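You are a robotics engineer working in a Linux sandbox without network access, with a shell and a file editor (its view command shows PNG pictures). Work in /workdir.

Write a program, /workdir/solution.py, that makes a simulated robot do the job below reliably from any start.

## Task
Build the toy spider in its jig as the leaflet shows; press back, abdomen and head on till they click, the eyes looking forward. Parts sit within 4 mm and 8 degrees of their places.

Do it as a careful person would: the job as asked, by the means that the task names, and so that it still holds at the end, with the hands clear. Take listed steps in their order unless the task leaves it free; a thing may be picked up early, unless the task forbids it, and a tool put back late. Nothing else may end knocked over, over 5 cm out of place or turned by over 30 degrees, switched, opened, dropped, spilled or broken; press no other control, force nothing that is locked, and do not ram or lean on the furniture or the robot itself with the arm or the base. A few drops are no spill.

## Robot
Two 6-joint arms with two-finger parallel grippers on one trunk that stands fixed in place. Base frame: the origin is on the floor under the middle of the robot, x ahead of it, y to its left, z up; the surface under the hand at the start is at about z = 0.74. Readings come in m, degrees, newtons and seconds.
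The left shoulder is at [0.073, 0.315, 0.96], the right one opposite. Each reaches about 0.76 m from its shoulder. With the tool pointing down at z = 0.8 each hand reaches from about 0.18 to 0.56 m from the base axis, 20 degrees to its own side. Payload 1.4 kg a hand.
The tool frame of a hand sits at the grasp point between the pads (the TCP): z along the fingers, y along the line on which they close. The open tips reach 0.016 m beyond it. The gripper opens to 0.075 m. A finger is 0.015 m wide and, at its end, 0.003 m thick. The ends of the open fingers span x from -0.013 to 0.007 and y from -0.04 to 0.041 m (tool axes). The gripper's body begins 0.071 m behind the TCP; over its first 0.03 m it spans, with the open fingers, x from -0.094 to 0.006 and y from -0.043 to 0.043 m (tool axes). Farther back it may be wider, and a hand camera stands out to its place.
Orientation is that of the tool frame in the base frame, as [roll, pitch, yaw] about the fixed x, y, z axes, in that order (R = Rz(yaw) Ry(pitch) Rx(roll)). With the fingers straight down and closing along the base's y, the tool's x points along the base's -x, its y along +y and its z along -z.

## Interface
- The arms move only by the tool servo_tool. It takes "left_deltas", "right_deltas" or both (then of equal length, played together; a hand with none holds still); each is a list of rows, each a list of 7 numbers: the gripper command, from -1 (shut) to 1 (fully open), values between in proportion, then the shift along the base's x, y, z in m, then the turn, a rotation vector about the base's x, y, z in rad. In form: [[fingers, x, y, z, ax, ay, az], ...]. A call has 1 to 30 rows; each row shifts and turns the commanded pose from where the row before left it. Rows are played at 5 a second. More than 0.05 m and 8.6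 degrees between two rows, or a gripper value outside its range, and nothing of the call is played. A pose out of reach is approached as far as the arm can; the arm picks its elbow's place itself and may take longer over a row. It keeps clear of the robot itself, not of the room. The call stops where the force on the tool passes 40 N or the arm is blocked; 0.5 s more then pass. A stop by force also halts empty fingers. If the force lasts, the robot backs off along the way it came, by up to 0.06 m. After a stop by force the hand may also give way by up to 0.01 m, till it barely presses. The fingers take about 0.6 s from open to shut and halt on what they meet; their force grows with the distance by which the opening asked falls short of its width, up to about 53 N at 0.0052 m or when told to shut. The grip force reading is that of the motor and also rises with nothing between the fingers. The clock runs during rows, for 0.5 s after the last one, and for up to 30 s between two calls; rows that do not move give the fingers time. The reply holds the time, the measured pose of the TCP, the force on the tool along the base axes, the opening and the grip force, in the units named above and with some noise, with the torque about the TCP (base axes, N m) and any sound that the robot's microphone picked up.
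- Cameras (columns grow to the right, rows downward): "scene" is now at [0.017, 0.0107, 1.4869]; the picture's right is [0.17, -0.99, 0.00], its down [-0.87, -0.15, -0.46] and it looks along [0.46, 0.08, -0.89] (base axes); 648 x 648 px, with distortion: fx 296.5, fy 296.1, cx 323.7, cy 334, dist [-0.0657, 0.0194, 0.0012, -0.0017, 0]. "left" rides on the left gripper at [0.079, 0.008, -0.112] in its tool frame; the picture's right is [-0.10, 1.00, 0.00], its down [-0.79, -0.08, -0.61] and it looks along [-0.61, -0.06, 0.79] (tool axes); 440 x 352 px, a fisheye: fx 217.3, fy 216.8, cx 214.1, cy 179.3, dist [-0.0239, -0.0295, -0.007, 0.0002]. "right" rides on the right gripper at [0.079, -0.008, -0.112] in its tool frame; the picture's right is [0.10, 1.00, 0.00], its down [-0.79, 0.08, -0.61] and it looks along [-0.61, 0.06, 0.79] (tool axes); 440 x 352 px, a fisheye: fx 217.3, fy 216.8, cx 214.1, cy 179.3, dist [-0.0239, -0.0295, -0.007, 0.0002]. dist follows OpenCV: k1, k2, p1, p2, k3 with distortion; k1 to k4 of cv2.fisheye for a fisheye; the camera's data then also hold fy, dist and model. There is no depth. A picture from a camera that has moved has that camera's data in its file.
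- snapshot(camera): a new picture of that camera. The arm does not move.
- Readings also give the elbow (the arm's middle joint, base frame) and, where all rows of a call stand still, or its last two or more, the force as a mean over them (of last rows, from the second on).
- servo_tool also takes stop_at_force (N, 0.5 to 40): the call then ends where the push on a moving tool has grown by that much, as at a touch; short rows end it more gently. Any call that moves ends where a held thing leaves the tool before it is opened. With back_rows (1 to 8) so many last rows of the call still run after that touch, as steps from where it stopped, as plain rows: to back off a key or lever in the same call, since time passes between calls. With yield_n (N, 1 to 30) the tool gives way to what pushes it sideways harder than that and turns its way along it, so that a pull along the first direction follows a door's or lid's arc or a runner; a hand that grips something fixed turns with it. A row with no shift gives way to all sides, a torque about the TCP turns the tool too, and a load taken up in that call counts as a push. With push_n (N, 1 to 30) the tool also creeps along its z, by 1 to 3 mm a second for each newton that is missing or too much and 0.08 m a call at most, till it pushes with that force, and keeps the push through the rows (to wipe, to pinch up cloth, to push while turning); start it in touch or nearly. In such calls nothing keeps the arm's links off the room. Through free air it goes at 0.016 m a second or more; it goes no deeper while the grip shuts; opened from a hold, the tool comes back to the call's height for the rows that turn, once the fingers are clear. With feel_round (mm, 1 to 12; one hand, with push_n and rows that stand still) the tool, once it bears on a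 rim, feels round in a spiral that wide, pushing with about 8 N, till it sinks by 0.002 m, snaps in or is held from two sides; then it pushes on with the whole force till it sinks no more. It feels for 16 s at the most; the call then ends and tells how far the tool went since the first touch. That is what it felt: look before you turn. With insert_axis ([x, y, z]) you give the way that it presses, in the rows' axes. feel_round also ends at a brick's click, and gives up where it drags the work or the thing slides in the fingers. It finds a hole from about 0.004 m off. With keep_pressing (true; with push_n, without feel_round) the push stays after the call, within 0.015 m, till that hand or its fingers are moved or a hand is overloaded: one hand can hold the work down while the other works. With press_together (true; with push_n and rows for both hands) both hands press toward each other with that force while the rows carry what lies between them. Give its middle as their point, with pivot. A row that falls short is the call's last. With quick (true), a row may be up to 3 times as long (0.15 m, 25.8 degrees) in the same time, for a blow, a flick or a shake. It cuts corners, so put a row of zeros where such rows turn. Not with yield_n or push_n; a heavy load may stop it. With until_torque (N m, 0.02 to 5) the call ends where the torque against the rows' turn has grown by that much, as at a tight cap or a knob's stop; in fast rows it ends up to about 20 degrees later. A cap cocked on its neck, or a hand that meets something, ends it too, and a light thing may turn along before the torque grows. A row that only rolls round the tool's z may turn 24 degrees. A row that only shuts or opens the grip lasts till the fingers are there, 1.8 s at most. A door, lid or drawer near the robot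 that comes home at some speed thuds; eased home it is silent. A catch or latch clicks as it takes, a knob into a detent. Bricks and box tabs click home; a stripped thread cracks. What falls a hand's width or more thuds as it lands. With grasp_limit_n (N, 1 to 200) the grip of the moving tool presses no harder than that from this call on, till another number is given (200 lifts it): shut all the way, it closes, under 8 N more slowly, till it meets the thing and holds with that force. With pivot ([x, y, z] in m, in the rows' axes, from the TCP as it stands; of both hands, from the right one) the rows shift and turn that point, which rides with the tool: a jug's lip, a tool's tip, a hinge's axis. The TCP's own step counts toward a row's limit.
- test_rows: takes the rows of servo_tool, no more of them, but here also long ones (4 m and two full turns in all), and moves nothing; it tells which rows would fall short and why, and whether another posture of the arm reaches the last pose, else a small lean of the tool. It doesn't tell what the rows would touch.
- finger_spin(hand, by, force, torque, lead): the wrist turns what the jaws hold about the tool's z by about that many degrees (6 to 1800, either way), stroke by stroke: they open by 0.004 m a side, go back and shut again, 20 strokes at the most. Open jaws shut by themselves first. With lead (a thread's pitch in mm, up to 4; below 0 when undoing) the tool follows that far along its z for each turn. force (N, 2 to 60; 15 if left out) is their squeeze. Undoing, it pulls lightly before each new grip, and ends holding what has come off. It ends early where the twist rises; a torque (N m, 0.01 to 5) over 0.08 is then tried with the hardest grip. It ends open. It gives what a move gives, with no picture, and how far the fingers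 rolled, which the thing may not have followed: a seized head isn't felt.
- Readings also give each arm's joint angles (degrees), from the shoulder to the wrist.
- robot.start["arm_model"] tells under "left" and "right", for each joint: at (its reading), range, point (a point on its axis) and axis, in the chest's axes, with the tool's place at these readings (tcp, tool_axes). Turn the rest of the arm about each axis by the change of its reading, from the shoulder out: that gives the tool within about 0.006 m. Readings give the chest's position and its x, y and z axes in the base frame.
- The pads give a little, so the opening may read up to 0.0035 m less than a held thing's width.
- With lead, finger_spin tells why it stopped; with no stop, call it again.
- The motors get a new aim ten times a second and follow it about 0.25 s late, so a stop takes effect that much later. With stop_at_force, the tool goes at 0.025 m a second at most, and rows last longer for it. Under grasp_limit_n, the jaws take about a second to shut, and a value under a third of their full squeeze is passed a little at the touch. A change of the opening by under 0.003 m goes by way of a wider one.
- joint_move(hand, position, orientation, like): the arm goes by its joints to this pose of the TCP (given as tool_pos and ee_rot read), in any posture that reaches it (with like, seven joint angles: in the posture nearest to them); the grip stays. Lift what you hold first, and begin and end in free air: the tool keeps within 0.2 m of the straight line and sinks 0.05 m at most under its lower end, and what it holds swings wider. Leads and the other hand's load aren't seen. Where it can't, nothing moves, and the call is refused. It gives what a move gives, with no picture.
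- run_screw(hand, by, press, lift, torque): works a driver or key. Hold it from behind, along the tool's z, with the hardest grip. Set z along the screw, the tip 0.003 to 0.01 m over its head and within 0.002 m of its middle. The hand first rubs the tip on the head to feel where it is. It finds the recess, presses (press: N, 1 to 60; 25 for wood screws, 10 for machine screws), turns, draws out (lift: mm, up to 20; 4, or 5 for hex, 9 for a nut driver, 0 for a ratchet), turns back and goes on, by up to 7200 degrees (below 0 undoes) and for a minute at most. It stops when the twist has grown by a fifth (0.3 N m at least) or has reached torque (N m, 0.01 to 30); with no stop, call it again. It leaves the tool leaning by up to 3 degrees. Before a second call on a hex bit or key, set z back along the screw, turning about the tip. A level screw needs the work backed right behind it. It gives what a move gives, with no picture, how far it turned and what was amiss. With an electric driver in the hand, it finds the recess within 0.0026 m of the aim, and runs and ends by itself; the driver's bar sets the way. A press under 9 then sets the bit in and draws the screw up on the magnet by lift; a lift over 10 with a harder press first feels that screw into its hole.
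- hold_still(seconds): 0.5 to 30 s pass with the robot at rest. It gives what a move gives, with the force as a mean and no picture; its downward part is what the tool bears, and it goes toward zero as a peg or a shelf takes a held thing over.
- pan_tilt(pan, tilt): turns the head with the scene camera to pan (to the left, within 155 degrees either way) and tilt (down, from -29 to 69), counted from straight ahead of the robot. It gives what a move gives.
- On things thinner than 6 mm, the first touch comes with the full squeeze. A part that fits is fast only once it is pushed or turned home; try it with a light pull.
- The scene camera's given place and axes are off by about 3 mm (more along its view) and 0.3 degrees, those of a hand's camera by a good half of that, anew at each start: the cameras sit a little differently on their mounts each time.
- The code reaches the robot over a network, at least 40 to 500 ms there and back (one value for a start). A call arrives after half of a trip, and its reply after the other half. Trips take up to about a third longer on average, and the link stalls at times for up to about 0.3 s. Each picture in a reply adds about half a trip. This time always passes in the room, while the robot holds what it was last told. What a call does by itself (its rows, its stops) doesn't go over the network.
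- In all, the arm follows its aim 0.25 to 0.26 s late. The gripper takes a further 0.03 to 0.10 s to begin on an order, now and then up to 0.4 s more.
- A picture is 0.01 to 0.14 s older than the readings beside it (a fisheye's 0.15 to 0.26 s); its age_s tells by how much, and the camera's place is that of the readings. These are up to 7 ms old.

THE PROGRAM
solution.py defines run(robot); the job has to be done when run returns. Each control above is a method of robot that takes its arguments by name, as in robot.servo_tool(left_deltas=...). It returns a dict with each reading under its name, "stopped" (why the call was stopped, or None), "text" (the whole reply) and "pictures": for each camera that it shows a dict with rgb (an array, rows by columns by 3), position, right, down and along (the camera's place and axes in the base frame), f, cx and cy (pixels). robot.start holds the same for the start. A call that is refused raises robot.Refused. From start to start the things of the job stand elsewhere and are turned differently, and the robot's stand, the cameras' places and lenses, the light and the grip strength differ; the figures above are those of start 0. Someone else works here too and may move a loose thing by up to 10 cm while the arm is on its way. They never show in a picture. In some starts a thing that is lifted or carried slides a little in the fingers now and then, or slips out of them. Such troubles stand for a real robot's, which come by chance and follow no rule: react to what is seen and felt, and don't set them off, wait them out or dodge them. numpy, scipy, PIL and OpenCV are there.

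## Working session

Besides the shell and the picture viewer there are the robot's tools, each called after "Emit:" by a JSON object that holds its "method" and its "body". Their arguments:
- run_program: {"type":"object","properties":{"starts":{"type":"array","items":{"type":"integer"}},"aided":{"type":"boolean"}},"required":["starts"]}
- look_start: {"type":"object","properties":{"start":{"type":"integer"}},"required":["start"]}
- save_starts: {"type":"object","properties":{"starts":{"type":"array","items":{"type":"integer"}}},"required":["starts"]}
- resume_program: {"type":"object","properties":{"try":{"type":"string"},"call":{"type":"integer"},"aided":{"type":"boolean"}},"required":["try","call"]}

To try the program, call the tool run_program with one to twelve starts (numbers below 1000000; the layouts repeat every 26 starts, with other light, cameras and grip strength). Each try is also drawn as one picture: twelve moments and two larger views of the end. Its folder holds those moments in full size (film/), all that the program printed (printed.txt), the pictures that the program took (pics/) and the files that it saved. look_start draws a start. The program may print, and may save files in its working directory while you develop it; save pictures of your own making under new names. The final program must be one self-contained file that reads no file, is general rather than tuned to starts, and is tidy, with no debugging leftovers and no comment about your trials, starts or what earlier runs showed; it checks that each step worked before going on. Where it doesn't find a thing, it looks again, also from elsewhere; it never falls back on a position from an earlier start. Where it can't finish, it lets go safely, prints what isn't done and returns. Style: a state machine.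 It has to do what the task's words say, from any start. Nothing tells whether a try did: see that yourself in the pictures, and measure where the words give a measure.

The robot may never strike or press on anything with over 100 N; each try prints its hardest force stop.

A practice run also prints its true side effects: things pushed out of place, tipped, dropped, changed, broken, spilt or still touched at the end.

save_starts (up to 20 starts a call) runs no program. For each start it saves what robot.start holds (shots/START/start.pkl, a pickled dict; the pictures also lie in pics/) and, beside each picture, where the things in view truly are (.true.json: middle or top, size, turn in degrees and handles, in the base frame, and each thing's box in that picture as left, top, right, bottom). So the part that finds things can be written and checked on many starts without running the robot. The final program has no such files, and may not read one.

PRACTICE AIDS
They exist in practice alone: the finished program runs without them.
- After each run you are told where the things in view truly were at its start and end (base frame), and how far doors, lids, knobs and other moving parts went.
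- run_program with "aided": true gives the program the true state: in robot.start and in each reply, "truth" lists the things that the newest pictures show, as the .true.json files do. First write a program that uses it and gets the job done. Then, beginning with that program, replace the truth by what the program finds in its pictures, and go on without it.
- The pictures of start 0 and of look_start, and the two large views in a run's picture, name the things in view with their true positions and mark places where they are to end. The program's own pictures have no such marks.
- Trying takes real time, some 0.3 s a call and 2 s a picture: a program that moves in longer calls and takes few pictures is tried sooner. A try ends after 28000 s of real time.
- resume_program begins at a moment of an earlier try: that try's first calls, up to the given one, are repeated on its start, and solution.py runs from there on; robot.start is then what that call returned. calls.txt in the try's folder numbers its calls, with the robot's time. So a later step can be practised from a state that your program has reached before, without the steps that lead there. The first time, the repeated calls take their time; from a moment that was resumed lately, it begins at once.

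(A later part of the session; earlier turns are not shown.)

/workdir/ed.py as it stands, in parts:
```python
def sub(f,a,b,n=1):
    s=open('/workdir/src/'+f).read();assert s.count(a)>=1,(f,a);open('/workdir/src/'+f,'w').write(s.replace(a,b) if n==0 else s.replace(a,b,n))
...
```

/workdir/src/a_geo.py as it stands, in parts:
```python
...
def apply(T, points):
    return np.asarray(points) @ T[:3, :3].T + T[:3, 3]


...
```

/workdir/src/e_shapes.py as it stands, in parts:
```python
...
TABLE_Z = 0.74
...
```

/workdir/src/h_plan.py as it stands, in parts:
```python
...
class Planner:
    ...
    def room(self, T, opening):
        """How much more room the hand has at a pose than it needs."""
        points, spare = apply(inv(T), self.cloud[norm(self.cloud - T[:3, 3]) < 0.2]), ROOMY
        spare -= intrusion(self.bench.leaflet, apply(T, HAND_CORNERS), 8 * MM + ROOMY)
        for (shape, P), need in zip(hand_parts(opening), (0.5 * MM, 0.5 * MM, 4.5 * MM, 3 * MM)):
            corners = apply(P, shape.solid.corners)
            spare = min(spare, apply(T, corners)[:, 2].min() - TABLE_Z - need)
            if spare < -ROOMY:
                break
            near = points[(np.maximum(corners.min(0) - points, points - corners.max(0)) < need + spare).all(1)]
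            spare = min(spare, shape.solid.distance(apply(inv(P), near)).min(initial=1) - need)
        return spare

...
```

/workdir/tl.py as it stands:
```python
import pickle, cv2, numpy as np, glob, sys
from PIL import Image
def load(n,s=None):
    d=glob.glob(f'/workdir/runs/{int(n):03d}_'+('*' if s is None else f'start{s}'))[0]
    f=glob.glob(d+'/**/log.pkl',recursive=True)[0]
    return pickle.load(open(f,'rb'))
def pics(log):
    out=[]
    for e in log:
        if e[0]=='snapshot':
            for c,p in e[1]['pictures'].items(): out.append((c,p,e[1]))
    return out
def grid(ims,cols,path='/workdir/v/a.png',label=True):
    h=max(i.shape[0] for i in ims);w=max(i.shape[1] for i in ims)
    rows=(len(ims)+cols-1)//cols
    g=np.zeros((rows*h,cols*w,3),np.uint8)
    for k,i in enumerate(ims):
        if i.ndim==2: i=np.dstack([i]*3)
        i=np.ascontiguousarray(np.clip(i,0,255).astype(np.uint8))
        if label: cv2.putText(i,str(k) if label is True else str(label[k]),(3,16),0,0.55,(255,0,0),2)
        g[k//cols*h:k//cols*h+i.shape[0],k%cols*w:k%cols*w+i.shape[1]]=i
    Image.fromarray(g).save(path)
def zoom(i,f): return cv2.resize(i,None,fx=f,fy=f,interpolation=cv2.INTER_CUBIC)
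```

```bash
cd /workdir && cat ed.py build.py src/m1.py summ.py sights.py grab.py; cat src/z_log.py
```

```text
def sub(f,a,b,n=1):
    s=open('/workdir/src/'+f).read();assert s.count(a)>=1,(f,a);open('/workdir/src/'+f,'w').write(s.replace(a,b) if n==0 else s.replace(a,b,n))
def between(f,a,b,new):
    """replace from the start of a up to (not including) b"""
    s=open('/workdir/src/'+f).read();i=s.index(a);j=s.index(b,i+1) if b else len(s);open('/workdir/src/'+f,'w').write(s[:i]+new+s[j:])
import sys,re,glob,os
"""build.py [final] [experiment file]"""
final='final' in sys.argv
parts=sorted(f for f in glob.glob('/workdir/src/[a-y]_*.py'))+[a for a in sys.argv[1:] if a.endswith('.py')]
s=''.join(open(f).read() for f in parts)
if final: s=''.join(l for l in s.splitlines(True) if not l.rstrip().endswith('# dbg')).rstrip()+'\n'
else: s+=open('/workdir/src/z_log.py').read()
compile(s,'solution.py','exec');open('/workdir/solution.py','w').write(s);print(len(s.splitlines()),'lines')


# ---- experiment: parts are dropped on purpose, to practise the search
DROPPED = set()


def mishap(b):
    arm, part = b.arm, b.part
    if part.shape in DROPPED or not b.base:
        return
    DROPPED.add(part.shape)
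    rng = np.random.default_rng(int(abs(part.pose[0, 3]) * 1e6))
    T = shifted(arm.pose, UP * rng.uniform(0.003, 0.045))
    if rng.random() < 0.4:
        A = arm.above(arm.pose); B = arm.above(b.tool_at(0))
        arm.travel(changed(A, difference(B, A) * rng.uniform(0.2, 1)))
    else:
        arm.move(T, step=0.02)
    note("DROP", part.shape.name, part.heart * 1000)
    arm.opening = arm.width + 0.012; arm.held_width = 1
    arm.play([np.zeros(6)] * 2)
"""summ.py run: per start, one line per move + judge from the last truth"""
from tl import *
import re
def judge(L):
    T={}
    tr=[e[1]['truth'] for e in L if e[0]=='snapshot' and 'scene' in e[1]['pictures'] and e[1].get('truth')]
    if not tr: return ''
    tr=tr[-1];b=[t for t in tr if t['name']=='spider back']
    if not b: return 'no back'
    c=np.array(b[0]['centre']);out=[]
    for t in tr:
        if t['name'] in('short leg','long leg'):
            a=min((75,105,-75,-105) if 'short' in t['name'] else(45,135,-45,-135),key=lambda a:abs(a-t['yaw']))
            r,z=(.0588,.775) if 'short' in t['name'] else(.0668,.777)
            e=np.array(t['centre'])-[c[0]+r*np.cos(np.radians(a)),c[1]+r*np.sin(np.radians(a)),z];out.append((np.linalg.norm(e)*1000,abs(t['yaw']-a),t['tilt']))
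        if t['name']=='spider head': out.append((np.linalg.norm(t['centre']-c-[-.053,0,-.007])*1000,abs(t['yaw']+90),t['tilt']));hy=t['yaw']+90
        if t['name']=='spider abdomen': out.append((np.linalg.norm(t['centre']-c-[.06,0,.001])*1000,0,t['tilt']))
    return f'n={len(out)} backz={c[2]} worst mm,yaw,tilt={np.max(out,0).round(1)}'
for d in sorted(glob.glob(f'/workdir/runs/{int(sys.argv[1]):03d}_*')):
    s=int(d.split('start')[1]);line=''
    for l in open(d+'/notes.txt'):
        w=l.split()
        if len(w)<3: continue
        if w[2]=='=====':
            line+=f" | {w[3][:2]}{w[-5][0].upper()}{'' if w[-4]=='True' else '~'}{ {'14.00':'r','12.00':'F','6.00':'S'}.get(w[-2],'')}{float(w[-1]):.0f}"
        elif w[2]=='PECK' or (w[2]=='STATE' and w[3]=='PRESS'): line+='.'
        elif w[2]=='TROUBLE' or w[2]=='NOT' or w[2]=='SLID': line+=f" [{w[0]} {w[1]} {' '.join(w[2+(w[2]=='TROUBLE'):])[:70]}]"
        elif w[2]=='TEXT' and 'snap' not in l: line+=f" <{w[0]} {' '.join(w[3:])[:60]}>"
        elif w[2]=='STATE': t=w[4]
        elif 'Error' in l: line+=' '+l
    print(s,t,line,'\n   =>',judge(load(int(sys.argv[1]),s)))
"""rebuild the stored sightings with the present source"""
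from dev import *
import dev,types
np.set_printoptions(precision=1,suppress=True,linewidth=200)
SH={s.name:s for s in vars(dev).values() if isinstance(s,Shape)}
N=[];TR={}
dev.note=lambda *a:N.append(a)
exec(open('src/z_log.py').read().split('def truth_of')[1].split('\n\n\n')[0].join(['def truth_of','']).replace('LOG[-1][1].get("truth", [])','(TR["t"] or [])'));dev.truth_of=truth_of
def say(a): return ' '.join(f'{x:.2f}' if isinstance(x,(float,np.floating)) else str(x) for x in a)
def cases(run,start,pick=lambda r:True):
    d=f'runs/{run:03d}_start{start}';L=load(run,start);P=pics(L)
    for r in pickle.load(open(d+'/sights.pkl','rb')):
        r['p']=r['pics'][-1][0];i=r['thing'] if r['thing'] is not None else r.get('arm',{}).get('held');r['name']=r['things'][i][0] if i is not None else ''
        if not pick(r): continue
        b=Bench();b.missing=[]
        for n,T,pv,_,pl in r['things']: t=Thing(SH[n],T);t.pivot=pv;t.place=pl;b.things.append(t)
        for t,x in zip(b.things,r['things']): t.base=None if x[3] is None else b.things[x[3]]
        b.belly,b.jig=b.things[:2];b.leaflet=Thing(LEAFLET,r['leaflet']);arm=None;ps=[]
        if 'arm' in r:
            arm=Arm(types.SimpleNamespace(start=L[0][1]),r['arm']['name']);vars(arm).update({k:v.copy() if isinstance(v,np.ndarray) else v for k,v in r['arm'].items()});arm.held=None if arm.held is None else b.things[arm.held]
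        for num,T,pv,hb in r['pics']:
            p=Picture(P[num][1]);p.pose,p.pivot=T,pv;p.hidden_by=[(s.solid,X) for (s,_),X in zip(hand_parts(0)[:3],hb)];ps.append(p)
        TR['t']=r['truth'];del N[:]
        yield r,b,arm,ps,None if i is None else b.things[i]
def runs(*rs):
    return [(int(d[5:8]),int(d.split('start')[1])) for r in rs for d in sorted(glob.glob(f'runs/{int(r):03d}_*'))]
def overlay(p,things,scene=(),f=4,around=None,w=100):
    im=zoom((255*(p.rgb/255.)**.75).astype(np.uint8),f)
    for t in things:
        o=outline_of(p,t,list(scene));T=inv(p.pose)@t.pose;o.match(T,1.5);ok=(np.abs(o.misses(T))<1)&(o.weight>.2)
        for q,k in zip(p.project(apply(T,o.points)),ok): cv2.circle(im,tuple(np.round((q+.5)*f-.5).astype(int)),1,(0,255,255) if k else (255,0,0),-1)
    if around is not None:
        u,v=p.project(apply(inv(p.pose),around));im=im[max(0,int((v-w/2)*f)):int((v+w/2)*f),max(0,int((u-w/2)*f)):int((u+w/2)*f)]
    return im
"""grab.py RUN..: replay runs and store the inputs of every sighting -> runs/X/sights.pkl"""
from replay import *
import os,multiprocessing as mp
def one(d):
    if os.path.exists(d+'/sights.pkl'): return
    R=[]
    def hook(G):
        B=G['Bench'];G['print']=lambda *a:None
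        def wrap(name):
            old=getattr(B,name)
            def f(b,*a):
                P=a[0] if name=='hunt' else [x for x in a if isinstance(x,G['Picture'])]
                arm=[x for x in a if isinstance(x,G['Arm'])];th=[x for x in a if isinstance(x,G['Thing'])];I=lambda t:b.things.index(t) if t in b.things else None
                r=dict(k=name,pics=[(p.number,p.pose,p.pivot,[T for _,T in p.hidden_by]) for p in P],things=[(t.shape.name,t.pose,t.pivot,I(t.base),t.place) for t in b.things],leaflet=b.leaflet.pose,
                  thing=I(th[0]) if th else None,rest=[tuple(x) if isinstance(x,tuple) else x for x in a if isinstance(x,(tuple,np.ndarray))],truth=G['LOG'][-1][1].get('truth'))
                if arm: r['arm']={k:(I(v) if k=='held' else v.copy() if isinstance(v,np.ndarray) else v) for k,v in vars(arm[0]).items() if k in('name','error','doubt','sighted_at','held','in_hand','mount','pose','joints','width','read')}
                R.append(r);r['result']=old(b,*a);return r['result']
            setattr(B,name,f)
        for n in('sight','sight_loose','sight_held','sight_jig','sight_fitted','hunt'):
            if hasattr(B,n): wrap(n)
    n,s=d[5:].split('_start');replay(int(n),int(s),d+'/solution.py',hook);pickle.dump(R,open(d+'/sights.pkl','wb'))
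if __name__=='__main__':
    mp.Pool(2).map(one,sorted(sum((glob.glob(f'runs/{int(r):03d}_*') for r in sys.argv[1:]),[])),1)


# ---- development only
import pickle, time, traceback
np.set_printoptions(precision=1, suppress=True, linewidth=200)
LOG, NOTES, TRACES = [], [], []


def note(*a):
    NOTES.append(f"c{len(LOG) - 1} p{sum(e[0] == 'snapshot' for e in LOG) - 1} "
                 + " ".join(f"{x:.2f}" if isinstance(x, (float, np.floating)) else str(x) for x in a))


def trace(outlines):
    for (v, t), o in outlines.items():
        T = inv(v.pose) @ t.pose
        TRACES.append((getattr(v, "number", -1), id(t), v.project(apply(T, o.points)).astype(np.float32),
                       (np.abs(o.misses(T)) < 1) & (o.weight > 0.2)))


_init = Picture.__init__


def _numbered(self, data):
    _init(self, data)
    self.number = sum(e[0] == 'snapshot' for e in LOG) - 1


Picture.__init__ = _numbered


class Logged:
    def __init__(self, robot):
        self._robot, self.start, self.Refused = robot, robot.start, robot.Refused
        LOG.append(("start", robot.start, {}))

    def __getattr__(self, name):
        def call(**k):
            r = getattr(self._robot, name)(**k)
            LOG.append((name, r, k))
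            odd = [s for s in r["text"].split("\n") if any(w in s for w in ("heard", "leant", "reach", "stopped", "left the", "slid", "felt", "sank"))]
            if name != "snapshot" and (odd or r["stopped"]):
                note("TEXT", r["stopped"], " | ".join(odd)[:400])
            return r
        return call


_run = run


def run(robot):
    del LOG[:], NOTES[:], TRACES[:]
    t0 = time.process_time()
    try:
        _run(Logged(robot))
    except Exception:
        NOTES.append(traceback.format_exc())
        print(traceback.format_exc()[-600:])
    finally:
        note("cpu", time.process_time() - t0)
        open("notes.txt", "w").write("\n".join(NOTES) + "\n")
        pickle.dump(LOG, open("log.pkl", "wb"))
        pickle.dump(TRACES, open("traces.pkl", "wb"))


def truth_of(part):
    c = apply(part.pose, (part.shape.solid.corners.min(0) + part.shape.solid.corners.max(0)) / 2 * ((1, 1, 1) if part.shape.is_leg else (0, 0, 1)))
    l = [t for t in LOG[-1][1].get("truth", []) if t["name"].endswith(part.shape.name)]
    if not l: return ""
    t = min(l, key=lambda t: norm(t["centre"] - c))
    return f"TRUE d{(t['centre'] - c) * 1000} z{t['centre'][2]} dyaw {wrap((t['yaw'] - 90 * (not part.shape.is_leg)) * DEG - heading(part.pose[:, 0])) / DEG:.0f} tilt {t['tilt']}"


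if "mishap" not in globals():
    def mishap(builder):
        pass
```

```bash
cd /workdir && python3 - <<'E'
from ed import *
sub('h_plan.py','''            spare = min(spare, apply(T, corners)[:, 2].min() - TABLE_Z - need)
''','''            over_table = apply(T, corners)[:, 2].min() - TABLE_Z - need
            spare = min(spare, over_table if over_table < 0 else spare)
''')
E
python3 build.py && timeout 500 python3 sim_plan.py 6 23 15 2>&1 | cut -c1-400
```

```text
1864 lines
 6 Lr23 LF15 Rr27 Rr32 Rr31 RS49 Lr27 Rr51 bR45/28 aR35/11 hL30/10  172ball of 3
23 hR57~/49 Lr27 Lr32 Rr41 Lr32 Rr41 Lr56 Lr31 Lr46 bL45/31 aR48/27 hL15/11  112ball of 3
15 Lr23 Lr27 Rr27 Rr32 Rr27 RF10 Lr27 Rr56 bL40/19 aR45/22 hR15/4  123ball of 3
```

Emit:
{"method": "run_program", "body": {"starts": [1,4,8,10,18,21,23,25,3,17,19,24], "aided": true}}

```text
start 1: the program ran to its end; ended at 605 s after 317 calls; force stops 5, the hardest at 40 N; side effects: none; picture: runs/016_start1/film.png
truly, at the start (base frame, m): short leg middle [0.522, 0.242, 0.775], turned 86.0 degrees; short leg middle [0.568, 0.239, 0.775], turned 86.0 degrees; long leg middle [0.615, 0.244, 0.777], turned 86.0 degrees; long leg middle [0.661, 0.242, 0.777], turned 86.0 degrees; short leg middle [0.381, -0.242, 0.775], turned -84.0 degrees; short leg middle [0.427, -0.237, 0.775], turned -84.0 degrees; long leg middle [0.473, -0.24, 0.777], turned -84.0 degrees; long leg middle [0.519, -0.235, 0.777], turned -84.0 degrees; spider back middle [0.702, 0.072, 0.752], turned 125.0 degrees; spider abdomen middle [0.68, -0.224, 0.764], turned -76.0 degrees; spider head middle [0.359, -0.061, 0.756], turned 128.0 degrees; house side middle [0.31, 0.62, 0.779], turned -90.0 degrees; bare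 tree middle [0.385, 0.62, 0.796], turned -90.0 degrees; slotted block middle [0.385, 0.62, 0.748], turned -90.0 degrees; window gable middle [0.46, 0.62, 0.811], turned -90.0 degrees; ball of twine middle [0.542, 0.381, 0.776], turned -94.0 degrees
truly, at the end (base frame, m): short leg middle [0.57, 0.061, 0.775], turned 75.0 degrees; short leg middle [0.539, 0.062, 0.775], turned 105.0 degrees; long leg middle [0.507, 0.052, 0.777], turned 135.0 degrees; long leg middle [0.601, 0.053, 0.777], turned 47.0 degrees; short leg middle [0.57, -0.052, 0.775], turned -75.0 degrees; short leg middle [0.539, -0.053, 0.775], turned -104.0 degrees; long leg middle [0.507, -0.043, 0.777], turned -135.0 degrees; long leg middle [0.602, -0.043, 0.777], turned -44.0 degrees; spider back middle [0.702, 0.072, 0.752], turned 125.0 degrees; spider abdomen middle [0.68, -0.224, 0.764], turned -76.0 degrees; spider head middle [0.359, -0.061, 0.756], turned 128.0 degrees; house side middle [0.31, 0.62, 0.779], turned -90.0 degrees; bare tree middle [0.385, 0.62, 0.796], turned -90.0 degrees; slotted block middle [0.385, 0.62, 0.748], turned -90.0 degrees; window gable middle [0.46, 0.62, 0.811], turned -90.0 degrees; ball of twine middle [0.542, 0.381, 0.776], turned -94.0 degrees
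In state APPROACH: the back is not seen where it was.
In state RECOVER: the left arm met something.
In state RECOVER: the left arm met something.
In state RECOVER: the left arm met something.
In state RECOVER: the left arm met something.
In state RECOVER: the left arm met something.
The back is not to be found.
Not seen in place: the spider's back, the spider's abdomen, the spider's head.

start 4: the program ran to its end; ended at 613 s after 321 calls; force stops 0; side effects: none; picture: runs/016_start4/film.png
truly, at the start (base frame, m): short leg middle [0.328, 0.427, 0.775], turned 81.0 degrees; short leg middle [0.374, 0.42, 0.775], turned 81.0 degrees; long leg middle [0.42, 0.421, 0.777], turned 81.0 degrees; long leg middle [0.466, 0.414, 0.777], turned 81.0 degrees; short leg middle [0.334, -0.188, 0.775], turned -71.0 degrees; short leg middle [0.378, -0.173, 0.775], turned -71.0 degrees; long leg middle [0.424, -0.165, 0.777], turned -71.0 degrees; long leg middle [0.467, -0.15, 0.777], turned -71.0 degrees; spider back middle [0.682, 0.371, 0.752], turned 88.0 degrees; spider abdomen middle [0.355, 0.011, 0.764], turned -154.0 degrees; spider head middle [0.631, -0.075, 0.756], turned 142.0 degrees; leg block middle [0.401, -0.169, 0.751], turned -71.0 degrees; ball of twine middle [0.431, 0.594, 0.776], turned -84.0 degrees; leg block middle [0.397, 0.42, 0.751], turned -99.0 degrees; house side middle [0.26, 0.77, 0.779], turned -90.0 degrees; bare tree middle [0.335, 0.77, 0.796], turned -90.0 degrees
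truly, at the end (base frame, m): short leg middle [0.489, 0.212, 0.775], turned 106.0 degrees; short leg middle [0.52, 0.213, 0.775], turned 76.0 degrees; long leg middle [0.458, 0.203, 0.777], turned 136.0 degrees; long leg middle [0.553, 0.203, 0.777], turned 45.0 degrees; short leg middle [0.49, 0.099, 0.775], turned -105.0 degrees; short leg middle [0.521, 0.098, 0.775], turned -75.0 degrees; long leg middle [0.554, 0.109, 0.777], turned -44.0 degrees; long leg middle [0.459, 0.107, 0.777], turned -134.0 degrees; spider back middle [0.505, 0.156, 0.781], turned 148.0 degrees; spider abdomen middle [0.565, 0.156, 0.782], turned -163.0 degrees; spider head middle [0.452, 0.156, 0.774], turned -91.0 degrees; leg block middle [0.396, 0.421, 0.751], turned -99.0 degrees; ball of twine middle [0.431, 0.594, 0.776], turned -84.0 degrees; treat insert middle [0.495, -0.39, 0.764], turned -80.0 degrees; party bucket middle [0.495, -0.625, 0.812], turned -180.0 degrees; window gable middle [0.41, 0.77, 0.811], turned -90.0 degrees
The spider is built.

start 8: the program ran to its end; ended at 534 s after 299 calls; force stops 0; side effects: none; picture: runs/016_start8/film.png
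truly, at the start (base frame, m): short leg middle [0.544, 0.242, 0.775], turned 81.0 degrees; short leg middle [0.59, 0.235, 0.775], turned 81.0 degrees; long leg middle [0.636, 0.235, 0.777], turned 81.0 degrees; long leg middle [0.682, 0.228, 0.777], turned 81.0 degrees; short leg middle [0.412, -0.294, 0.775], turned -86.0 degrees; short leg middle [0.458, -0.29, 0.775], turned -86.0 degrees; long leg middle [0.505, -0.295, 0.777], turned -86.0 degrees; long leg middle [0.551, -0.292, 0.777], turned -86.0 degrees; spider back middle [0.347, 0.158, 0.752], turned 24.0 degrees; spider abdomen middle [0.406, -0.167, 0.764], turned 139.0 degrees; spider head middle [0.675, -0.269, 0.756], turned 144.0 degrees; house side middle [0.31, 0.62, 0.779], turned -90.0 degrees; bare tree middle [0.385, 0.62, 0.796], turned -90.0 degrees; window gable middle [0.46, 0.62, 0.811], turned -90.0 degrees; slotted block middle [0.385, 0.62, 0.748], turned -90.0 degrees; ball of twine middle [0.555, 0.388, 0.776], turned -83.0 degrees
truly, at the end (base frame, m): short leg middle [0.571, 0.062, 0.775], turned 75.0 degrees; short leg middle [0.54, 0.062, 0.775], turned 105.0 degrees; long leg middle [0.508, 0.053, 0.777], turned 135.0 degrees; long leg middle [0.604, 0.052, 0.777], turned 44.0 degrees; short leg middle [0.57, -0.052, 0.775], turned -76.0 degrees; short leg middle [0.54, -0.052, 0.775], turned -106.0 degrees; long leg middle [0.508, -0.042, 0.777], turned -135.0 degrees; long leg middle [0.604, -0.042, 0.777], turned -44.0 degrees; spider back middle [0.555, 0.005, 0.781], turned 40.0 degrees; spider abdomen middle [0.615, 0.005, 0.782], turned 164.0 degrees; spider head middle [0.502, 0.005, 0.774], turned -92.0 degrees; house side middle [0.31, 0.62, 0.779], turned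 -90.0 degrees; bare tree middle [0.385, 0.62, 0.796], turned -90.0 degrees; slotted block middle [0.385, 0.62, 0.748], turned -90.0 degrees; window gable middle [0.46, 0.62, 0.811], turned -90.0 degrees; treat insert middle [0.545, -0.54, 0.764], turned -80.0 degrees
The spider is built.

start 10: the program ran to its end; ended at 617 s after 318 calls; force stops 0; side effects: none; picture: runs/016_start10/film.png
truly, at the start (base frame, m): short leg middle [0.425, 0.307, 0.775], turned 86.0 degrees; short leg middle [0.471, 0.304, 0.775], turned 86.0 degrees; long leg middle [0.518, 0.309, 0.777], turned 86.0 degrees; long leg middle [0.563, 0.307, 0.777], turned 86.0 degrees; short leg middle [0.544, -0.29, 0.775], turned -68.0 degrees; short leg middle [0.586, -0.272, 0.775], turned -68.0 degrees; long leg middle [0.632, -0.262, 0.777], turned -68.0 degrees; long leg middle [0.674, -0.245, 0.777], turned -68.0 degrees; spider back middle [0.414, -0.008, 0.752], turned 85.0 degrees; spider abdomen middle [0.622, -0.128, 0.764], turned -71.0 degrees; spider head middle [0.445, -0.189, 0.756], turned 113.0 degrees; leg block middle [0.494, 0.307, 0.751], turned -94.0 degrees; spider belly middle [0.608, 0.055, 0.762], turned -90.0 degrees; treat insert middle [0.595, -0.49, 0.764], turned -80.0 degrees; ball of twine middle [0.529, 0.459, 0.776], turned -84.0 degrees
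truly, at the end (base frame, m): short leg middle [0.621, 0.112, 0.775], turned 75.0 degrees; short leg middle [0.59, 0.112, 0.775], turned 105.0 degrees; long leg middle [0.653, 0.102, 0.777], turned 45.0 degrees; long leg middle [0.558, 0.103, 0.777], turned 135.0 degrees; short leg middle [0.59, -0.002, 0.775], turned -105.0 degrees; short leg middle [0.621, -0.002, 0.775], turned -75.0 degrees; long leg middle [0.558, 0.007, 0.777], turned -135.0 degrees; long leg middle [0.654, 0.009, 0.777], turned -43.0 degrees; spider back middle [0.605, 0.055, 0.781], turned 100.0 degrees; spider abdomen middle [0.665, 0.055, 0.782], turned 4.0 degrees; spider head middle [0.552, 0.055, 0.774], turned -93.0 degrees; house side middle [0.36, 0.67, 0.779], turned -90.0 degrees; ball of twine middle [0.529, 0.459, 0.776], turned -84.0 degrees; slotted block middle [0.435, 0.67, 0.748], turned -90.0 degrees; leg block middle [0.497, 0.309, 0.751], turned -94.0 degrees; window gable middle [0.51, 0.67, 0.811], turned -90.0 degrees
The spider is built.

start 18: the program ran to its end; ended at 546 s after 303 calls; force stops 0; side effects: none; picture: runs/016_start18/film.png
truly, at the start (base frame, m): short leg middle [0.465, 0.312, 0.775], turned 82.0 degrees; short leg middle [0.51, 0.305, 0.775], turned 82.0 degrees; long leg middle [0.557, 0.307, 0.777], turned 82.0 degrees; long leg middle [0.603, 0.3, 0.777], turned 82.0 degrees; short leg middle [0.499, -0.259, 0.775], turned -93.0 degrees; short leg middle [0.545, -0.261, 0.775], turned -93.0 degrees; long leg middle [0.59, -0.272, 0.777], turned -93.0 degrees; long leg middle [0.636, -0.275, 0.777], turned -93.0 degrees; spider back middle [0.494, 0.183, 0.752], turned -165.0 degrees; spider abdomen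 middle [0.747, -0.162, 0.764], turned 89.0 degrees; spider head middle [0.291, -0.203, 0.756], turned 155.0 degrees; house side middle [0.31, 0.62, 0.779], turned -90.0 degrees; bare tree middle [0.385, 0.62, 0.796], turned -90.0 degrees; slotted block middle [0.385, 0.62, 0.748], turned -90.0 degrees; window gable middle [0.46, 0.62, 0.811], turned -90.0 degrees; ball of twine middle [0.506, 0.441, 0.776], turned -91.0 degrees
truly, at the end (base frame, m): short leg middle [0.571, 0.061, 0.775], turned 74.0 degrees; short leg middle [0.54, 0.061, 0.775], turned 105.0 degrees; long leg middle [0.603, 0.052, 0.777], turned 44.0 degrees; long leg middle [0.508, 0.052, 0.777], turned 135.0 degrees; short leg middle [0.571, -0.052, 0.775], turned -74.0 degrees; short leg middle [0.54, -0.053, 0.775], turned -105.0 degrees; long leg middle [0.508, -0.043, 0.777], turned -134.0 degrees; long leg middle [0.603, -0.043, 0.777], turned -45.0 degrees; spider back middle [0.555, 0.005, 0.781], turned 141.0 degrees; spider abdomen middle [0.615, 0.005, 0.782], turned -135.0 degrees; spider head middle [0.502, 0.005, 0.774], turned -89.0 degrees; house side middle [0.31, 0.62, 0.779], turned -90.0 degrees; slotted block middle [0.385, 0.62, 0.748], turned -90.0 degrees; window gable middle [0.46, 0.62, 0.811], turned -90.0 degrees; ball of twine middle [0.506, 0.441, 0.776], turned -91.0 degrees; treat insert middle [0.545, -0.54, 0.764], turned -80.0 degrees
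The spider is built.

start 21: the program ran to its end; ended at 590 s after 290 calls; force stops 0; side effects: none; picture: runs/016_start21/film.png
truly, at the start (base frame, m): short leg middle [0.477, 0.206, 0.775], turned 66.0 degrees; short leg middle [0.519, 0.188, 0.775], turned 66.0 degrees; long leg middle [0.565, 0.177, 0.777], turned 66.0 degrees; long leg middle [0.607, 0.158, 0.777], turned 66.0 degrees; short leg middle [0.361, -0.373, 0.775], turned -54.0 degrees; short leg middle [0.398, -0.345, 0.775], turned -54.0 degrees; long leg middle [0.44, -0.325, 0.777], turned -54.0 degrees; long leg middle [0.477, -0.298, 0.777], turned -54.0 degrees; spider back middle [0.389, -0.155, 0.752], turned -49.0 degrees; spider abdomen middle [0.676, -0.214, 0.764], turned -132.0 degrees; spider head middle [0.696, -0.028, 0.756], turned 165.0 degrees; house side middle [0.31, 0.57, 0.779], turned -90.0 degrees; bare tree middle [0.385, 0.57, 0.796], turned -90.0 degrees; leg block middle [0.419, -0.335, 0.751], turned -54.0 degrees; slotted block middle [0.385, 0.57, 0.748], turned -90.0 degrees; window gable middle [0.46, 0.57, 0.811], turned -90.0 degrees
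truly, at the end (base frame, m): short leg middle [0.571, 0.012, 0.775], turned 74.0 degrees; short leg middle [0.54, 0.012, 0.775], turned 104.0 degrees; long leg middle [0.508, 0.002, 0.777], turned 134.0 degrees; long leg middle [0.604, 0.001, 0.777], turned 44.0 degrees; short leg middle [0.57, -0.103, 0.775], turned -75.0 degrees; short leg middle [0.54, -0.102, 0.775], turned -105.0 degrees; long leg middle [0.603, -0.093, 0.777], turned -45.0 degrees; long leg middle [0.508, -0.093, 0.777], turned -135.0 degrees; spider back middle [0.555, -0.045, 0.781], turned -4.0 degrees; spider abdomen middle [0.615, -0.045, 0.782], turned -87.0 degrees; spider head middle [0.502, -0.045, 0.774], turned -89.0 degrees; house side middle [0.31, 0.57, 0.779], turned -90.0 degrees; bare tree middle [0.385, 0.57, 0.796], turned -90.0 degrees; slotted block middle [0.385, 0.57, 0.748], turned -90.0 degrees; window gable middle [0.46, 0.57, 0.811], turned -90.0 degrees; leg block middle [0.421, -0.335, 0.751], turned -54.0 degrees
The spider is built.

start 23: the program ran to its end; ended at 632 s after 313 calls; force stops 0; side effects: none; picture: runs/016_start23/film.png
truly, at the start (base frame, m): short leg middle [0.436, 0.296, 0.775], turned 71.0 degrees; short leg middle [0.48, 0.28, 0.775], turned 71.0 degrees; long leg middle [0.526, 0.273, 0.777], turned 71.0 degrees; long leg middle [0.569, 0.257, 0.777], turned 71.0 degrees; short leg middle [0.421, -0.169, 0.775], turned -121.0 degrees; short leg middle [0.461, -0.193, 0.775], turned -121.0 degrees; long leg middle [0.496, -0.224, 0.777], turned -121.0 degrees; long leg middle [0.535, -0.247, 0.777], turned -121.0 degrees; spider back middle [0.708, 0.121, 0.752], turned 162.0 degrees; spider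 abdomen middle [0.693, -0.145, 0.764], turned 60.0 degrees; spider head middle [0.713, -0.017, 0.756], turned -161.0 degrees; house side middle [0.31, 0.67, 0.779], turned -90.0 degrees; bare tree middle [0.385, 0.67, 0.796], turned -90.0 degrees; slotted block middle [0.385, 0.67, 0.748], turned -90.0 degrees; ball of twine middle [0.513, 0.454, 0.776], turned -105.0 degrees; window gable middle [0.46, 0.67, 0.811], turned -90.0 degrees
truly, at the end (base frame, m): short leg middle [0.571, 0.112, 0.775], turned 75.0 degrees; short leg middle [0.541, 0.112, 0.775], turned 104.0 degrees; long leg middle [0.603, 0.102, 0.777], turned 44.0 degrees; long leg middle [0.508, 0.103, 0.777], turned 134.0 degrees; short leg middle [0.54, -0.002, 0.775], turned -105.0 degrees; short leg middle [0.571, -0.002, 0.775], turned -75.0 degrees; long leg middle [0.508, 0.007, 0.777], turned -134.0 degrees; long leg middle [0.603, 0.008, 0.777], turned -45.0 degrees; spider back middle [0.555, 0.055, 0.781], turned 87.0 degrees; spider abdomen middle [0.615, 0.055, 0.782], turned 101.0 degrees; spider head middle [0.502, 0.055, 0.774], turned -91.0 degrees; house side middle [0.31, 0.67, 0.779], turned -90.0 degrees; ball of twine middle [0.513, 0.454, 0.776], turned -105.0 degrees; slotted block middle [0.385, 0.67, 0.748], turned -90.0 degrees; treat insert middle [0.545, -0.49, 0.764], turned -80.0 degrees; leg block middle [0.51, 0.279, 0.751], turned -110.0 degrees
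The spider is built.

start 25: the program ran to its end; ended at 490 s after 282 calls; force stops 0; side effects: none; picture: runs/016_start25/film.png
truly, at the start (base frame, m): short leg middle [0.388, 0.296, 0.775], turned 96.0 degrees; short leg middle [0.433, 0.3, 0.775], turned 96.0 degrees; long leg middle [0.478, 0.313, 0.777], turned 96.0 degrees; long leg middle [0.524, 0.318, 0.777], turned 96.0 degrees; short leg middle [0.404, -0.228, 0.775], turned -89.0 degrees; short leg middle [0.45, -0.227, 0.775], turned -89.0 degrees; long leg middle [0.497, -0.234, 0.777], turned -89.0 degrees; long leg middle [0.543, -0.233, 0.777], turned -89.0 degrees; spider back middle [0.547, 0.178, 0.752], turned -123.0 degrees; spider abdomen middle [0.737, -0.269, 0.764], turned 5.0 degrees; spider head middle [0.688, -0.183, 0.756], turned -165.0 degrees; leg block middle [0.456, 0.307, 0.751], turned -84.0 degrees; treat insert middle [0.495, -0.54, 0.764], turned -80.0 degrees; spider belly middle [0.508, 0.005, 0.762], turned -90.0 degrees; leg block middle [0.473, -0.231, 0.751], turned -89.0 degrees; ball of twine middle [0.513, 0.452, 0.776], turned -95.0 degrees
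truly, at the end (base frame, m): short leg middle [0.52, 0.063, 0.775], turned 75.0 degrees; short leg middle [0.49, 0.062, 0.775], turned 105.0 degrees; long leg middle [0.552, 0.053, 0.777], turned 45.0 degrees; long leg middle [0.458, 0.053, 0.777], turned 134.0 degrees; short leg middle [0.52, -0.051, 0.775], turned -75.0 degrees; short leg middle [0.489, -0.052, 0.775], turned -105.0 degrees; long leg middle [0.458, -0.042, 0.777], turned -134.0 degrees; long leg middle [0.553, -0.041, 0.777], turned -44.0 degrees; spider back middle [0.505, 0.006, 0.781], turned -169.0 degrees; spider abdomen middle [0.565, 0.006, 0.782], turned 50.0 degrees; spider head middle [0.452, 0.006, 0.774], turned -91.0 degrees; house side middle [0.26, 0.62, 0.779], turned -90.0 degrees; bare tree middle [0.335, 0.62, 0.796], turned -90.0 degrees; window gable middle [0.41, 0.62, 0.811], turned -90.0 degrees; slotted block middle [0.335, 0.62, 0.748], turned -90.0 degrees; ball of twine middle [0.513, 0.452, 0.776], turned -95.0 degrees
The spider is built.

start 3: the program ran to its end; ended at 621 s after 296 calls; force stops 0; side effects: none; picture: runs/016_start3/film.png
truly, at the start (base frame, m): short leg middle [0.368, 0.17, 0.775], turned 88.0 degrees; short leg middle [0.414, 0.169, 0.775], turned 88.0 degrees; long leg middle [0.46, 0.175, 0.777], turned 88.0 degrees; long leg middle [0.506, 0.174, 0.777], turned 88.0 degrees; short leg middle [0.473, -0.318, 0.775], turned -96.0 degrees; short leg middle [0.519, -0.323, 0.775], turned -96.0 degrees; long leg middle [0.564, -0.335, 0.777], turned -96.0 degrees; long leg middle [0.609, -0.34, 0.777], turned -96.0 degrees; spider back middle [0.318, 0.006, 0.752], turned 62.0 degrees; spider abdomen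 middle [0.34, -0.192, 0.764], turned -77.0 degrees; spider head middle [0.641, 0.053, 0.756], turned 146.0 degrees; bare tree middle [0.335, 0.57, 0.796], turned -90.0 degrees; house side middle [0.26, 0.57, 0.779], turned -90.0 degrees; window gable middle [0.41, 0.57, 0.811], turned -90.0 degrees; slotted block middle [0.335, 0.57, 0.748], turned -90.0 degrees; ball of twine middle [0.469, 0.35, 0.776], turned -67.0 degrees
truly, at the end (base frame, m): short leg middle [0.49, 0.013, 0.775], turned 105.0 degrees; short leg middle [0.521, 0.013, 0.775], turned 75.0 degrees; long leg middle [0.459, 0.003, 0.777], turned 134.0 degrees; long leg middle [0.553, 0.003, 0.777], turned 45.0 degrees; short leg middle [0.521, -0.102, 0.775], turned -76.0 degrees; short leg middle [0.49, -0.102, 0.775], turned -106.0 degrees; long leg middle [0.553, -0.092, 0.777], turned -45.0 degrees; long leg middle [0.458, -0.092, 0.777], turned -135.0 degrees; spider back middle [0.506, -0.045, 0.781], turned 86.0 degrees; spider abdomen middle [0.566, -0.045, 0.782], turned -64.0 degrees; spider head middle [0.453, -0.045, 0.774], turned -90.0 degrees; house side middle [0.26, 0.57, 0.779], turned -90.0 degrees; bare tree middle [0.335, 0.57, 0.796], turned -90.0 degrees; window gable middle [0.41, 0.57, 0.811], turned -90.0 degrees; slotted block middle [0.335, 0.57, 0.748], turned -90.0 degrees; ball of twine middle [0.469, 0.35, 0.776], turned -67.0 degrees
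The spider is built.

start 17: the program ran to its end; ended at 570 s after 313 calls; force stops 0; side effects: none; picture: runs/016_start17/film.png
truly, at the start (base frame, m): short leg middle [0.387, 0.354, 0.775], turned 91.0 degrees; short leg middle [0.433, 0.355, 0.775], turned 91.0 degrees; long leg middle [0.479, 0.364, 0.777], turned 91.0 degrees; long leg middle [0.525, 0.365, 0.777], turned 91.0 degrees; short leg middle [0.433, -0.215, 0.775], turned -89.0 degrees; short leg middle [0.479, -0.215, 0.775], turned -89.0 degrees; long leg middle [0.526, -0.222, 0.777], turned -89.0 degrees; long leg middle [0.572, -0.221, 0.777], turned -89.0 degrees; spider back middle [0.62, 0.228, 0.752], turned 85.0 degrees; spider abdomen middle [0.518, -0.11, 0.764], turned -7.0 degrees; spider head middle [0.71, -0.217, 0.756], turned 88.0 degrees; treat insert middle [0.545, -0.49, 0.764], turned -80.0 degrees; leg block middle [0.456, 0.359, 0.751], turned -89.0 degrees; spider belly middle [0.559, 0.055, 0.762], turned -90.0 degrees; leg block middle [0.502, -0.218, 0.751], turned -89.0 degrees; party bucket middle [0.545, -0.725, 0.812], turned 180.0 degrees
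truly, at the end (base frame, m): short leg middle [0.57, 0.112, 0.775], turned 76.0 degrees; short leg middle [0.54, 0.112, 0.775], turned 106.0 degrees; long leg middle [0.603, 0.102, 0.777], turned 44.0 degrees; long leg middle [0.509, 0.103, 0.777], turned 134.0 degrees; short leg middle [0.539, -0.002, 0.775], turned -106.0 degrees; short leg middle [0.571, -0.002, 0.775], turned -75.0 degrees; long leg middle [0.508, 0.007, 0.777], turned -135.0 degrees; long leg middle [0.603, 0.007, 0.777], turned -45.0 degrees; spider back middle [0.555, 0.055, 0.781], turned 21.0 degrees; spider abdomen middle [0.615, 0.055, 0.782], turned -11.0 degrees; spider head middle [0.502, 0.055, 0.774], turned -90.0 degrees; house side middle [0.31, 0.67, 0.779], turned -90.0 degrees; leg block middle [0.458, 0.361, 0.751], turned -89.0 degrees; slotted block middle [0.385, 0.67, 0.748], turned -90.0 degrees; window gable middle [0.46, 0.67, 0.811], turned -90.0 degrees; ball of twine middle [0.546, 0.496, 0.776], turned -95.0 degrees
In state PICK: the head does not lie as was thought.
In state PICK: the head does not lie as was thought.
The spider is built.

start 19: the program ran to its end; ended at 640 s after 310 calls; force stops 0; side effects: none; picture: runs/016_start19/film.png
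truly, at the start (base frame, m): short leg middle [0.437, 0.298, 0.775], turned 93.0 degrees; short leg middle [0.483, 0.301, 0.775], turned 93.0 degrees; long leg middle [0.528, 0.311, 0.777], turned 93.0 degrees; long leg middle [0.574, 0.314, 0.777], turned 93.0 degrees; short leg middle [0.492, -0.299, 0.775], turned -109.0 degrees; short leg middle [0.536, -0.314, 0.775], turned -109.0 degrees; long leg middle [0.577, -0.337, 0.777], turned -109.0 degrees; long leg middle [0.62, -0.352, 0.777], turned -109.0 degrees; spider back middle [0.573, 0.172, 0.752], turned 83.0 degrees; spider abdomen middle [0.335, -0.04, 0.764], turned -143.0 degrees; spider head middle [0.229, -0.143, 0.756], turned -14.0 degrees; house side middle [0.26, 0.62, 0.779], turned -90.0 degrees; bare tree middle [0.335, 0.62, 0.796], turned -90.0 degrees; window gable middle [0.41, 0.62, 0.811], turned -90.0 degrees; slotted block middle [0.335, 0.62, 0.748], turned -90.0 degrees; ball of twine middle [0.513, 0.444, 0.776], turned -82.0 degrees
truly, at the end (base frame, m): short leg middle [0.52, 0.062, 0.775], turned 76.0 degrees; short leg middle [0.489, 0.062, 0.775], turned 106.0 degrees; long leg middle [0.458, 0.053, 0.777], turned 135.0 degrees; long leg middle [0.553, 0.052, 0.777], turned 45.0 degrees; short leg middle [0.52, -0.052, 0.775], turned -75.0 degrees; short leg middle [0.49, -0.052, 0.775], turned -106.0 degrees; long leg middle [0.553, -0.043, 0.777], turned -45.0 degrees; long leg middle [0.458, -0.043, 0.777], turned -135.0 degrees; spider back middle [0.505, 0.005, 0.781], turned 71.0 degrees; spider abdomen middle [0.565, 0.005, 0.782], turned -127.0 degrees; spider head middle [0.452, 0.005, 0.774], turned -90.0 degrees; house side middle [0.26, 0.62, 0.779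], turned -90.0 degrees; bare tree middle [0.335, 0.62, 0.796], turned -90.0 degrees; window gable middle [0.41, 0.62, 0.811], turned -90.0 degrees; slotted block middle [0.335, 0.62, 0.748], turned -90.0 degrees; treat insert middle [0.495, -0.54, 0.764], turned -80.0 degrees
The spider is built.

start 24: the program ran to its end; ended at 520 s after 276 calls; force stops 0; side effects: none; picture: runs/016_start24/film.png
truly, at the start (base frame, m): short leg middle [0.398, 0.208, 0.775], turned 126.0 degrees; short leg middle [0.435, 0.235, 0.775], turned 126.0 degrees; long leg middle [0.468, 0.268, 0.777], turned 126.0 degrees; long leg middle [0.505, 0.295, 0.777], turned 126.0 degrees; short leg middle [0.492, -0.264, 0.775], turned -79.0 degrees; short leg middle [0.537, -0.256, 0.775], turned -79.0 degrees; long leg middle [0.584, -0.255, 0.777], turned -79.0 degrees; long leg middle [0.629, -0.246, 0.777], turned -79.0 degrees; spider back middle [0.689, 0.142, 0.752], turned 58.0 degrees; spider abdomen middle [0.352, -0.016, 0.764], turned -18.0 degrees; spider head middle [0.355, -0.306, 0.756], turned -171.0 degrees; leg block middle [0.452, 0.251, 0.751], turned -54.0 degrees; spider belly middle [0.559, 0.005, 0.762], turned -90.0 degrees; treat insert middle [0.545, -0.54, 0.764], turned -80.0 degrees; leg block middle [0.56, -0.255, 0.751], turned -79.0 degrees
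truly, at the end (base frame, m): short leg middle [0.54, 0.062, 0.775], turned 105.0 degrees; short leg middle [0.571, 0.062, 0.775], turned 75.0 degrees; long leg middle [0.508, 0.052, 0.777], turned 135.0 degrees; long leg middle [0.603, 0.052, 0.777], turned 44.0 degrees; short leg middle [0.571, -0.052, 0.775], turned -76.0 degrees; short leg middle [0.541, -0.052, 0.775], turned -104.0 degrees; long leg middle [0.509, -0.043, 0.777], turned -134.0 degrees; long leg middle [0.603, -0.042, 0.777], turned -45.0 degrees; spider back middle [0.555, 0.005, 0.781], turned 1.0 degrees; spider abdomen middle [0.615, 0.005, 0.782], turned -12.0 degrees; spider head middle [0.502, 0.005, 0.774], turned -90.0 degrees; house side middle [0.31, 0.62, 0.779], turned -90.0 degrees; slotted block middle [0.385, 0.62, 0.748], turned -90.0 degrees; window gable middle [0.46, 0.62, 0.811], turned -90.0 degrees; ball of twine middle [0.571, 0.433, 0.776], turned -65.0 degrees; treat insert middle [0.545, -0.54, 0.764], turned -80.0 degrees
The spider is built.
```

```bash
cd /workdir; python3 summ.py 16; cat seg.sh; grep -n "=====" runs/016_start1/notes.txt | tail -2
```

```text
1 t=600  | shLr32. | shLr37. | shRr37. | shRr46. | loRr41. | loRS37. | loLr36. | loLr60. | baL45 [c196 p64 the back is not seen where it was] <c198 stopped in row 6 (left hand): the force on the tool passed i> [c198 p64 the left arm met something] <c200 stopped in row 4 (left hand): the force on the tool passed i> [c200 p64 the left arm met something] <c202 stopped in row 3 (left hand): the force on the tool passed i> [c202 p64 the left arm met something] <c204 stopped in row 4 (left hand): the force on the tool passed i> [c204 p64 the left arm met something] <c206 stopped in row 3 (left hand): the force on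 the tool passed i> [c206 p64 the left arm met something] 
   => n=10 backz=0.752 worst mm,yaw,tilt=[319.2 218.    0. ]
10 t=611  | abR~30 | shLr37. | shLr41. | shRr46. | shRr56. | loRr51. | loRS49. | loLr41. | loLr56. | baL35.. | abL48.. | heR~15 | heR~10 | heL20. 
   => n=10 backz=0.781 worst mm,yaw,tilt=[2.2 3.  0. ]
17 t=565  | shLr27. | shLr32. | shRr41. | shRr51. | loRr41. | loRS37... | loLr31. | loLr46. | baL30. | abL40. | heR~45 | heR~57 | heR~54 [c251 p83 the head does not lie as was thought] | heR~45 [c259 p86 the head does not lie as was thought] | heR~57 | heR~54 | heL20 | heL15. 
   => n=10 backz=0.781 worst mm,yaw,tilt=[1.5 1.  0. ]
18 t=540  | abR~57 | shLr32. | shLr41. | shRr32. | shRr41. | loRr36. | loRS38. | loLr36. | loLS41.. | baL35. | abL45. | heL25 | heL30. 
   => n=10 backz=0.781 worst mm,yaw,tilt=[1.2 1.  0. ]
19 t=632  | shLr23... | shLr27. | shRr23. | shRr27. | loRr27. | loRr31. | loLr27. | loLr27. | baL20. | abL30. | heR~20 | heR~25 | heR15. 
   => n=10 backz=0.781 worst mm,yaw,tilt=[1.1 1.  0. ]
21 t=583  | heL~57 | shLr41. | shLr51. | shRr27. | shRr32. | loRr31. | loRr51. | loLr41. | loLS41. | baR30. | abR40. | heL35. 
   => n=10 backz=0.781 worst mm,yaw,tilt=[2.2 1.  0. ]
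23 t=626  | baL~54 | heR~57 | shLr27. | shLr32. | shRr41. | shLr37. | loRr41. | loLr56. | loLr31. | loLr46. | baL30. | abR48. | heL15. 
   => n=10 backz=0.781 worst mm,yaw,tilt=[1.2 1.  0. ]
24 t=513  | shLr32. | shRr37. | shRr37. | shRr41. | loRr36. | loRS39. | loLr36. | loRr60. | baL45.. | abR45. | heR25. 
   => n=10 backz=0.781 worst mm,yaw,tilt=[1.5 1.  0. ]
25 t=484  | shLr23. | shLr27. | shRr27. | shRr27. | loRr27. | loRr41. | loLr27. | loLr36. | baL20. | abR48. | heR~45 | heL5. 
   => n=10 backz=0.781 worst mm,yaw,tilt=[1.4 1.  0. ]
3 t=613  | shLr32. | shRr27. | shRr19. | shRr23. | loRr22. | loRr27. | loLr31. | loRr51. | baR20. | abR30. | heL~45 | heL25. 
   => n=10 backz=0.781 worst mm,yaw,tilt=[1.4 1.  0. ]
4 t=607  | shLr15. | shLr12. | shRr51. | shLr19. | loRr46. | loLr56. | loLr14... | loLr10. | baL40. | abL30. | heR~45 | heL20 | heL15. 
   => n=10 backz=0.781 worst mm,yaw,tilt=[2.2 1.  0. ]
8 t=528  | shLr32. | shLr41. | shRr32. | shRr37. | loRr36. | loRF20 [c138 p46 SLID 0.67 0.71].. | loLr41. | loLS43. | baR35. | abR40. | heR~45 | heL25 | heL25. 
   => n=10 backz=0.781 worst mm,yaw,tilt=[1.8 2.  0. ]
#!/bin/bash
# seg.sh run start n [pattern]: notes of the n-th move
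awk -v n=$3 '/=====/{k++} k==n' runs/$(printf %03d $1)_start$2/notes.txt | grep "${4:-.}" | cut -c1-${5:-150}
311:c168 p55 ===== long leg left True 35 14.00 60.42
364:c194 p63 ===== back left True 27 56.00 44.99
```

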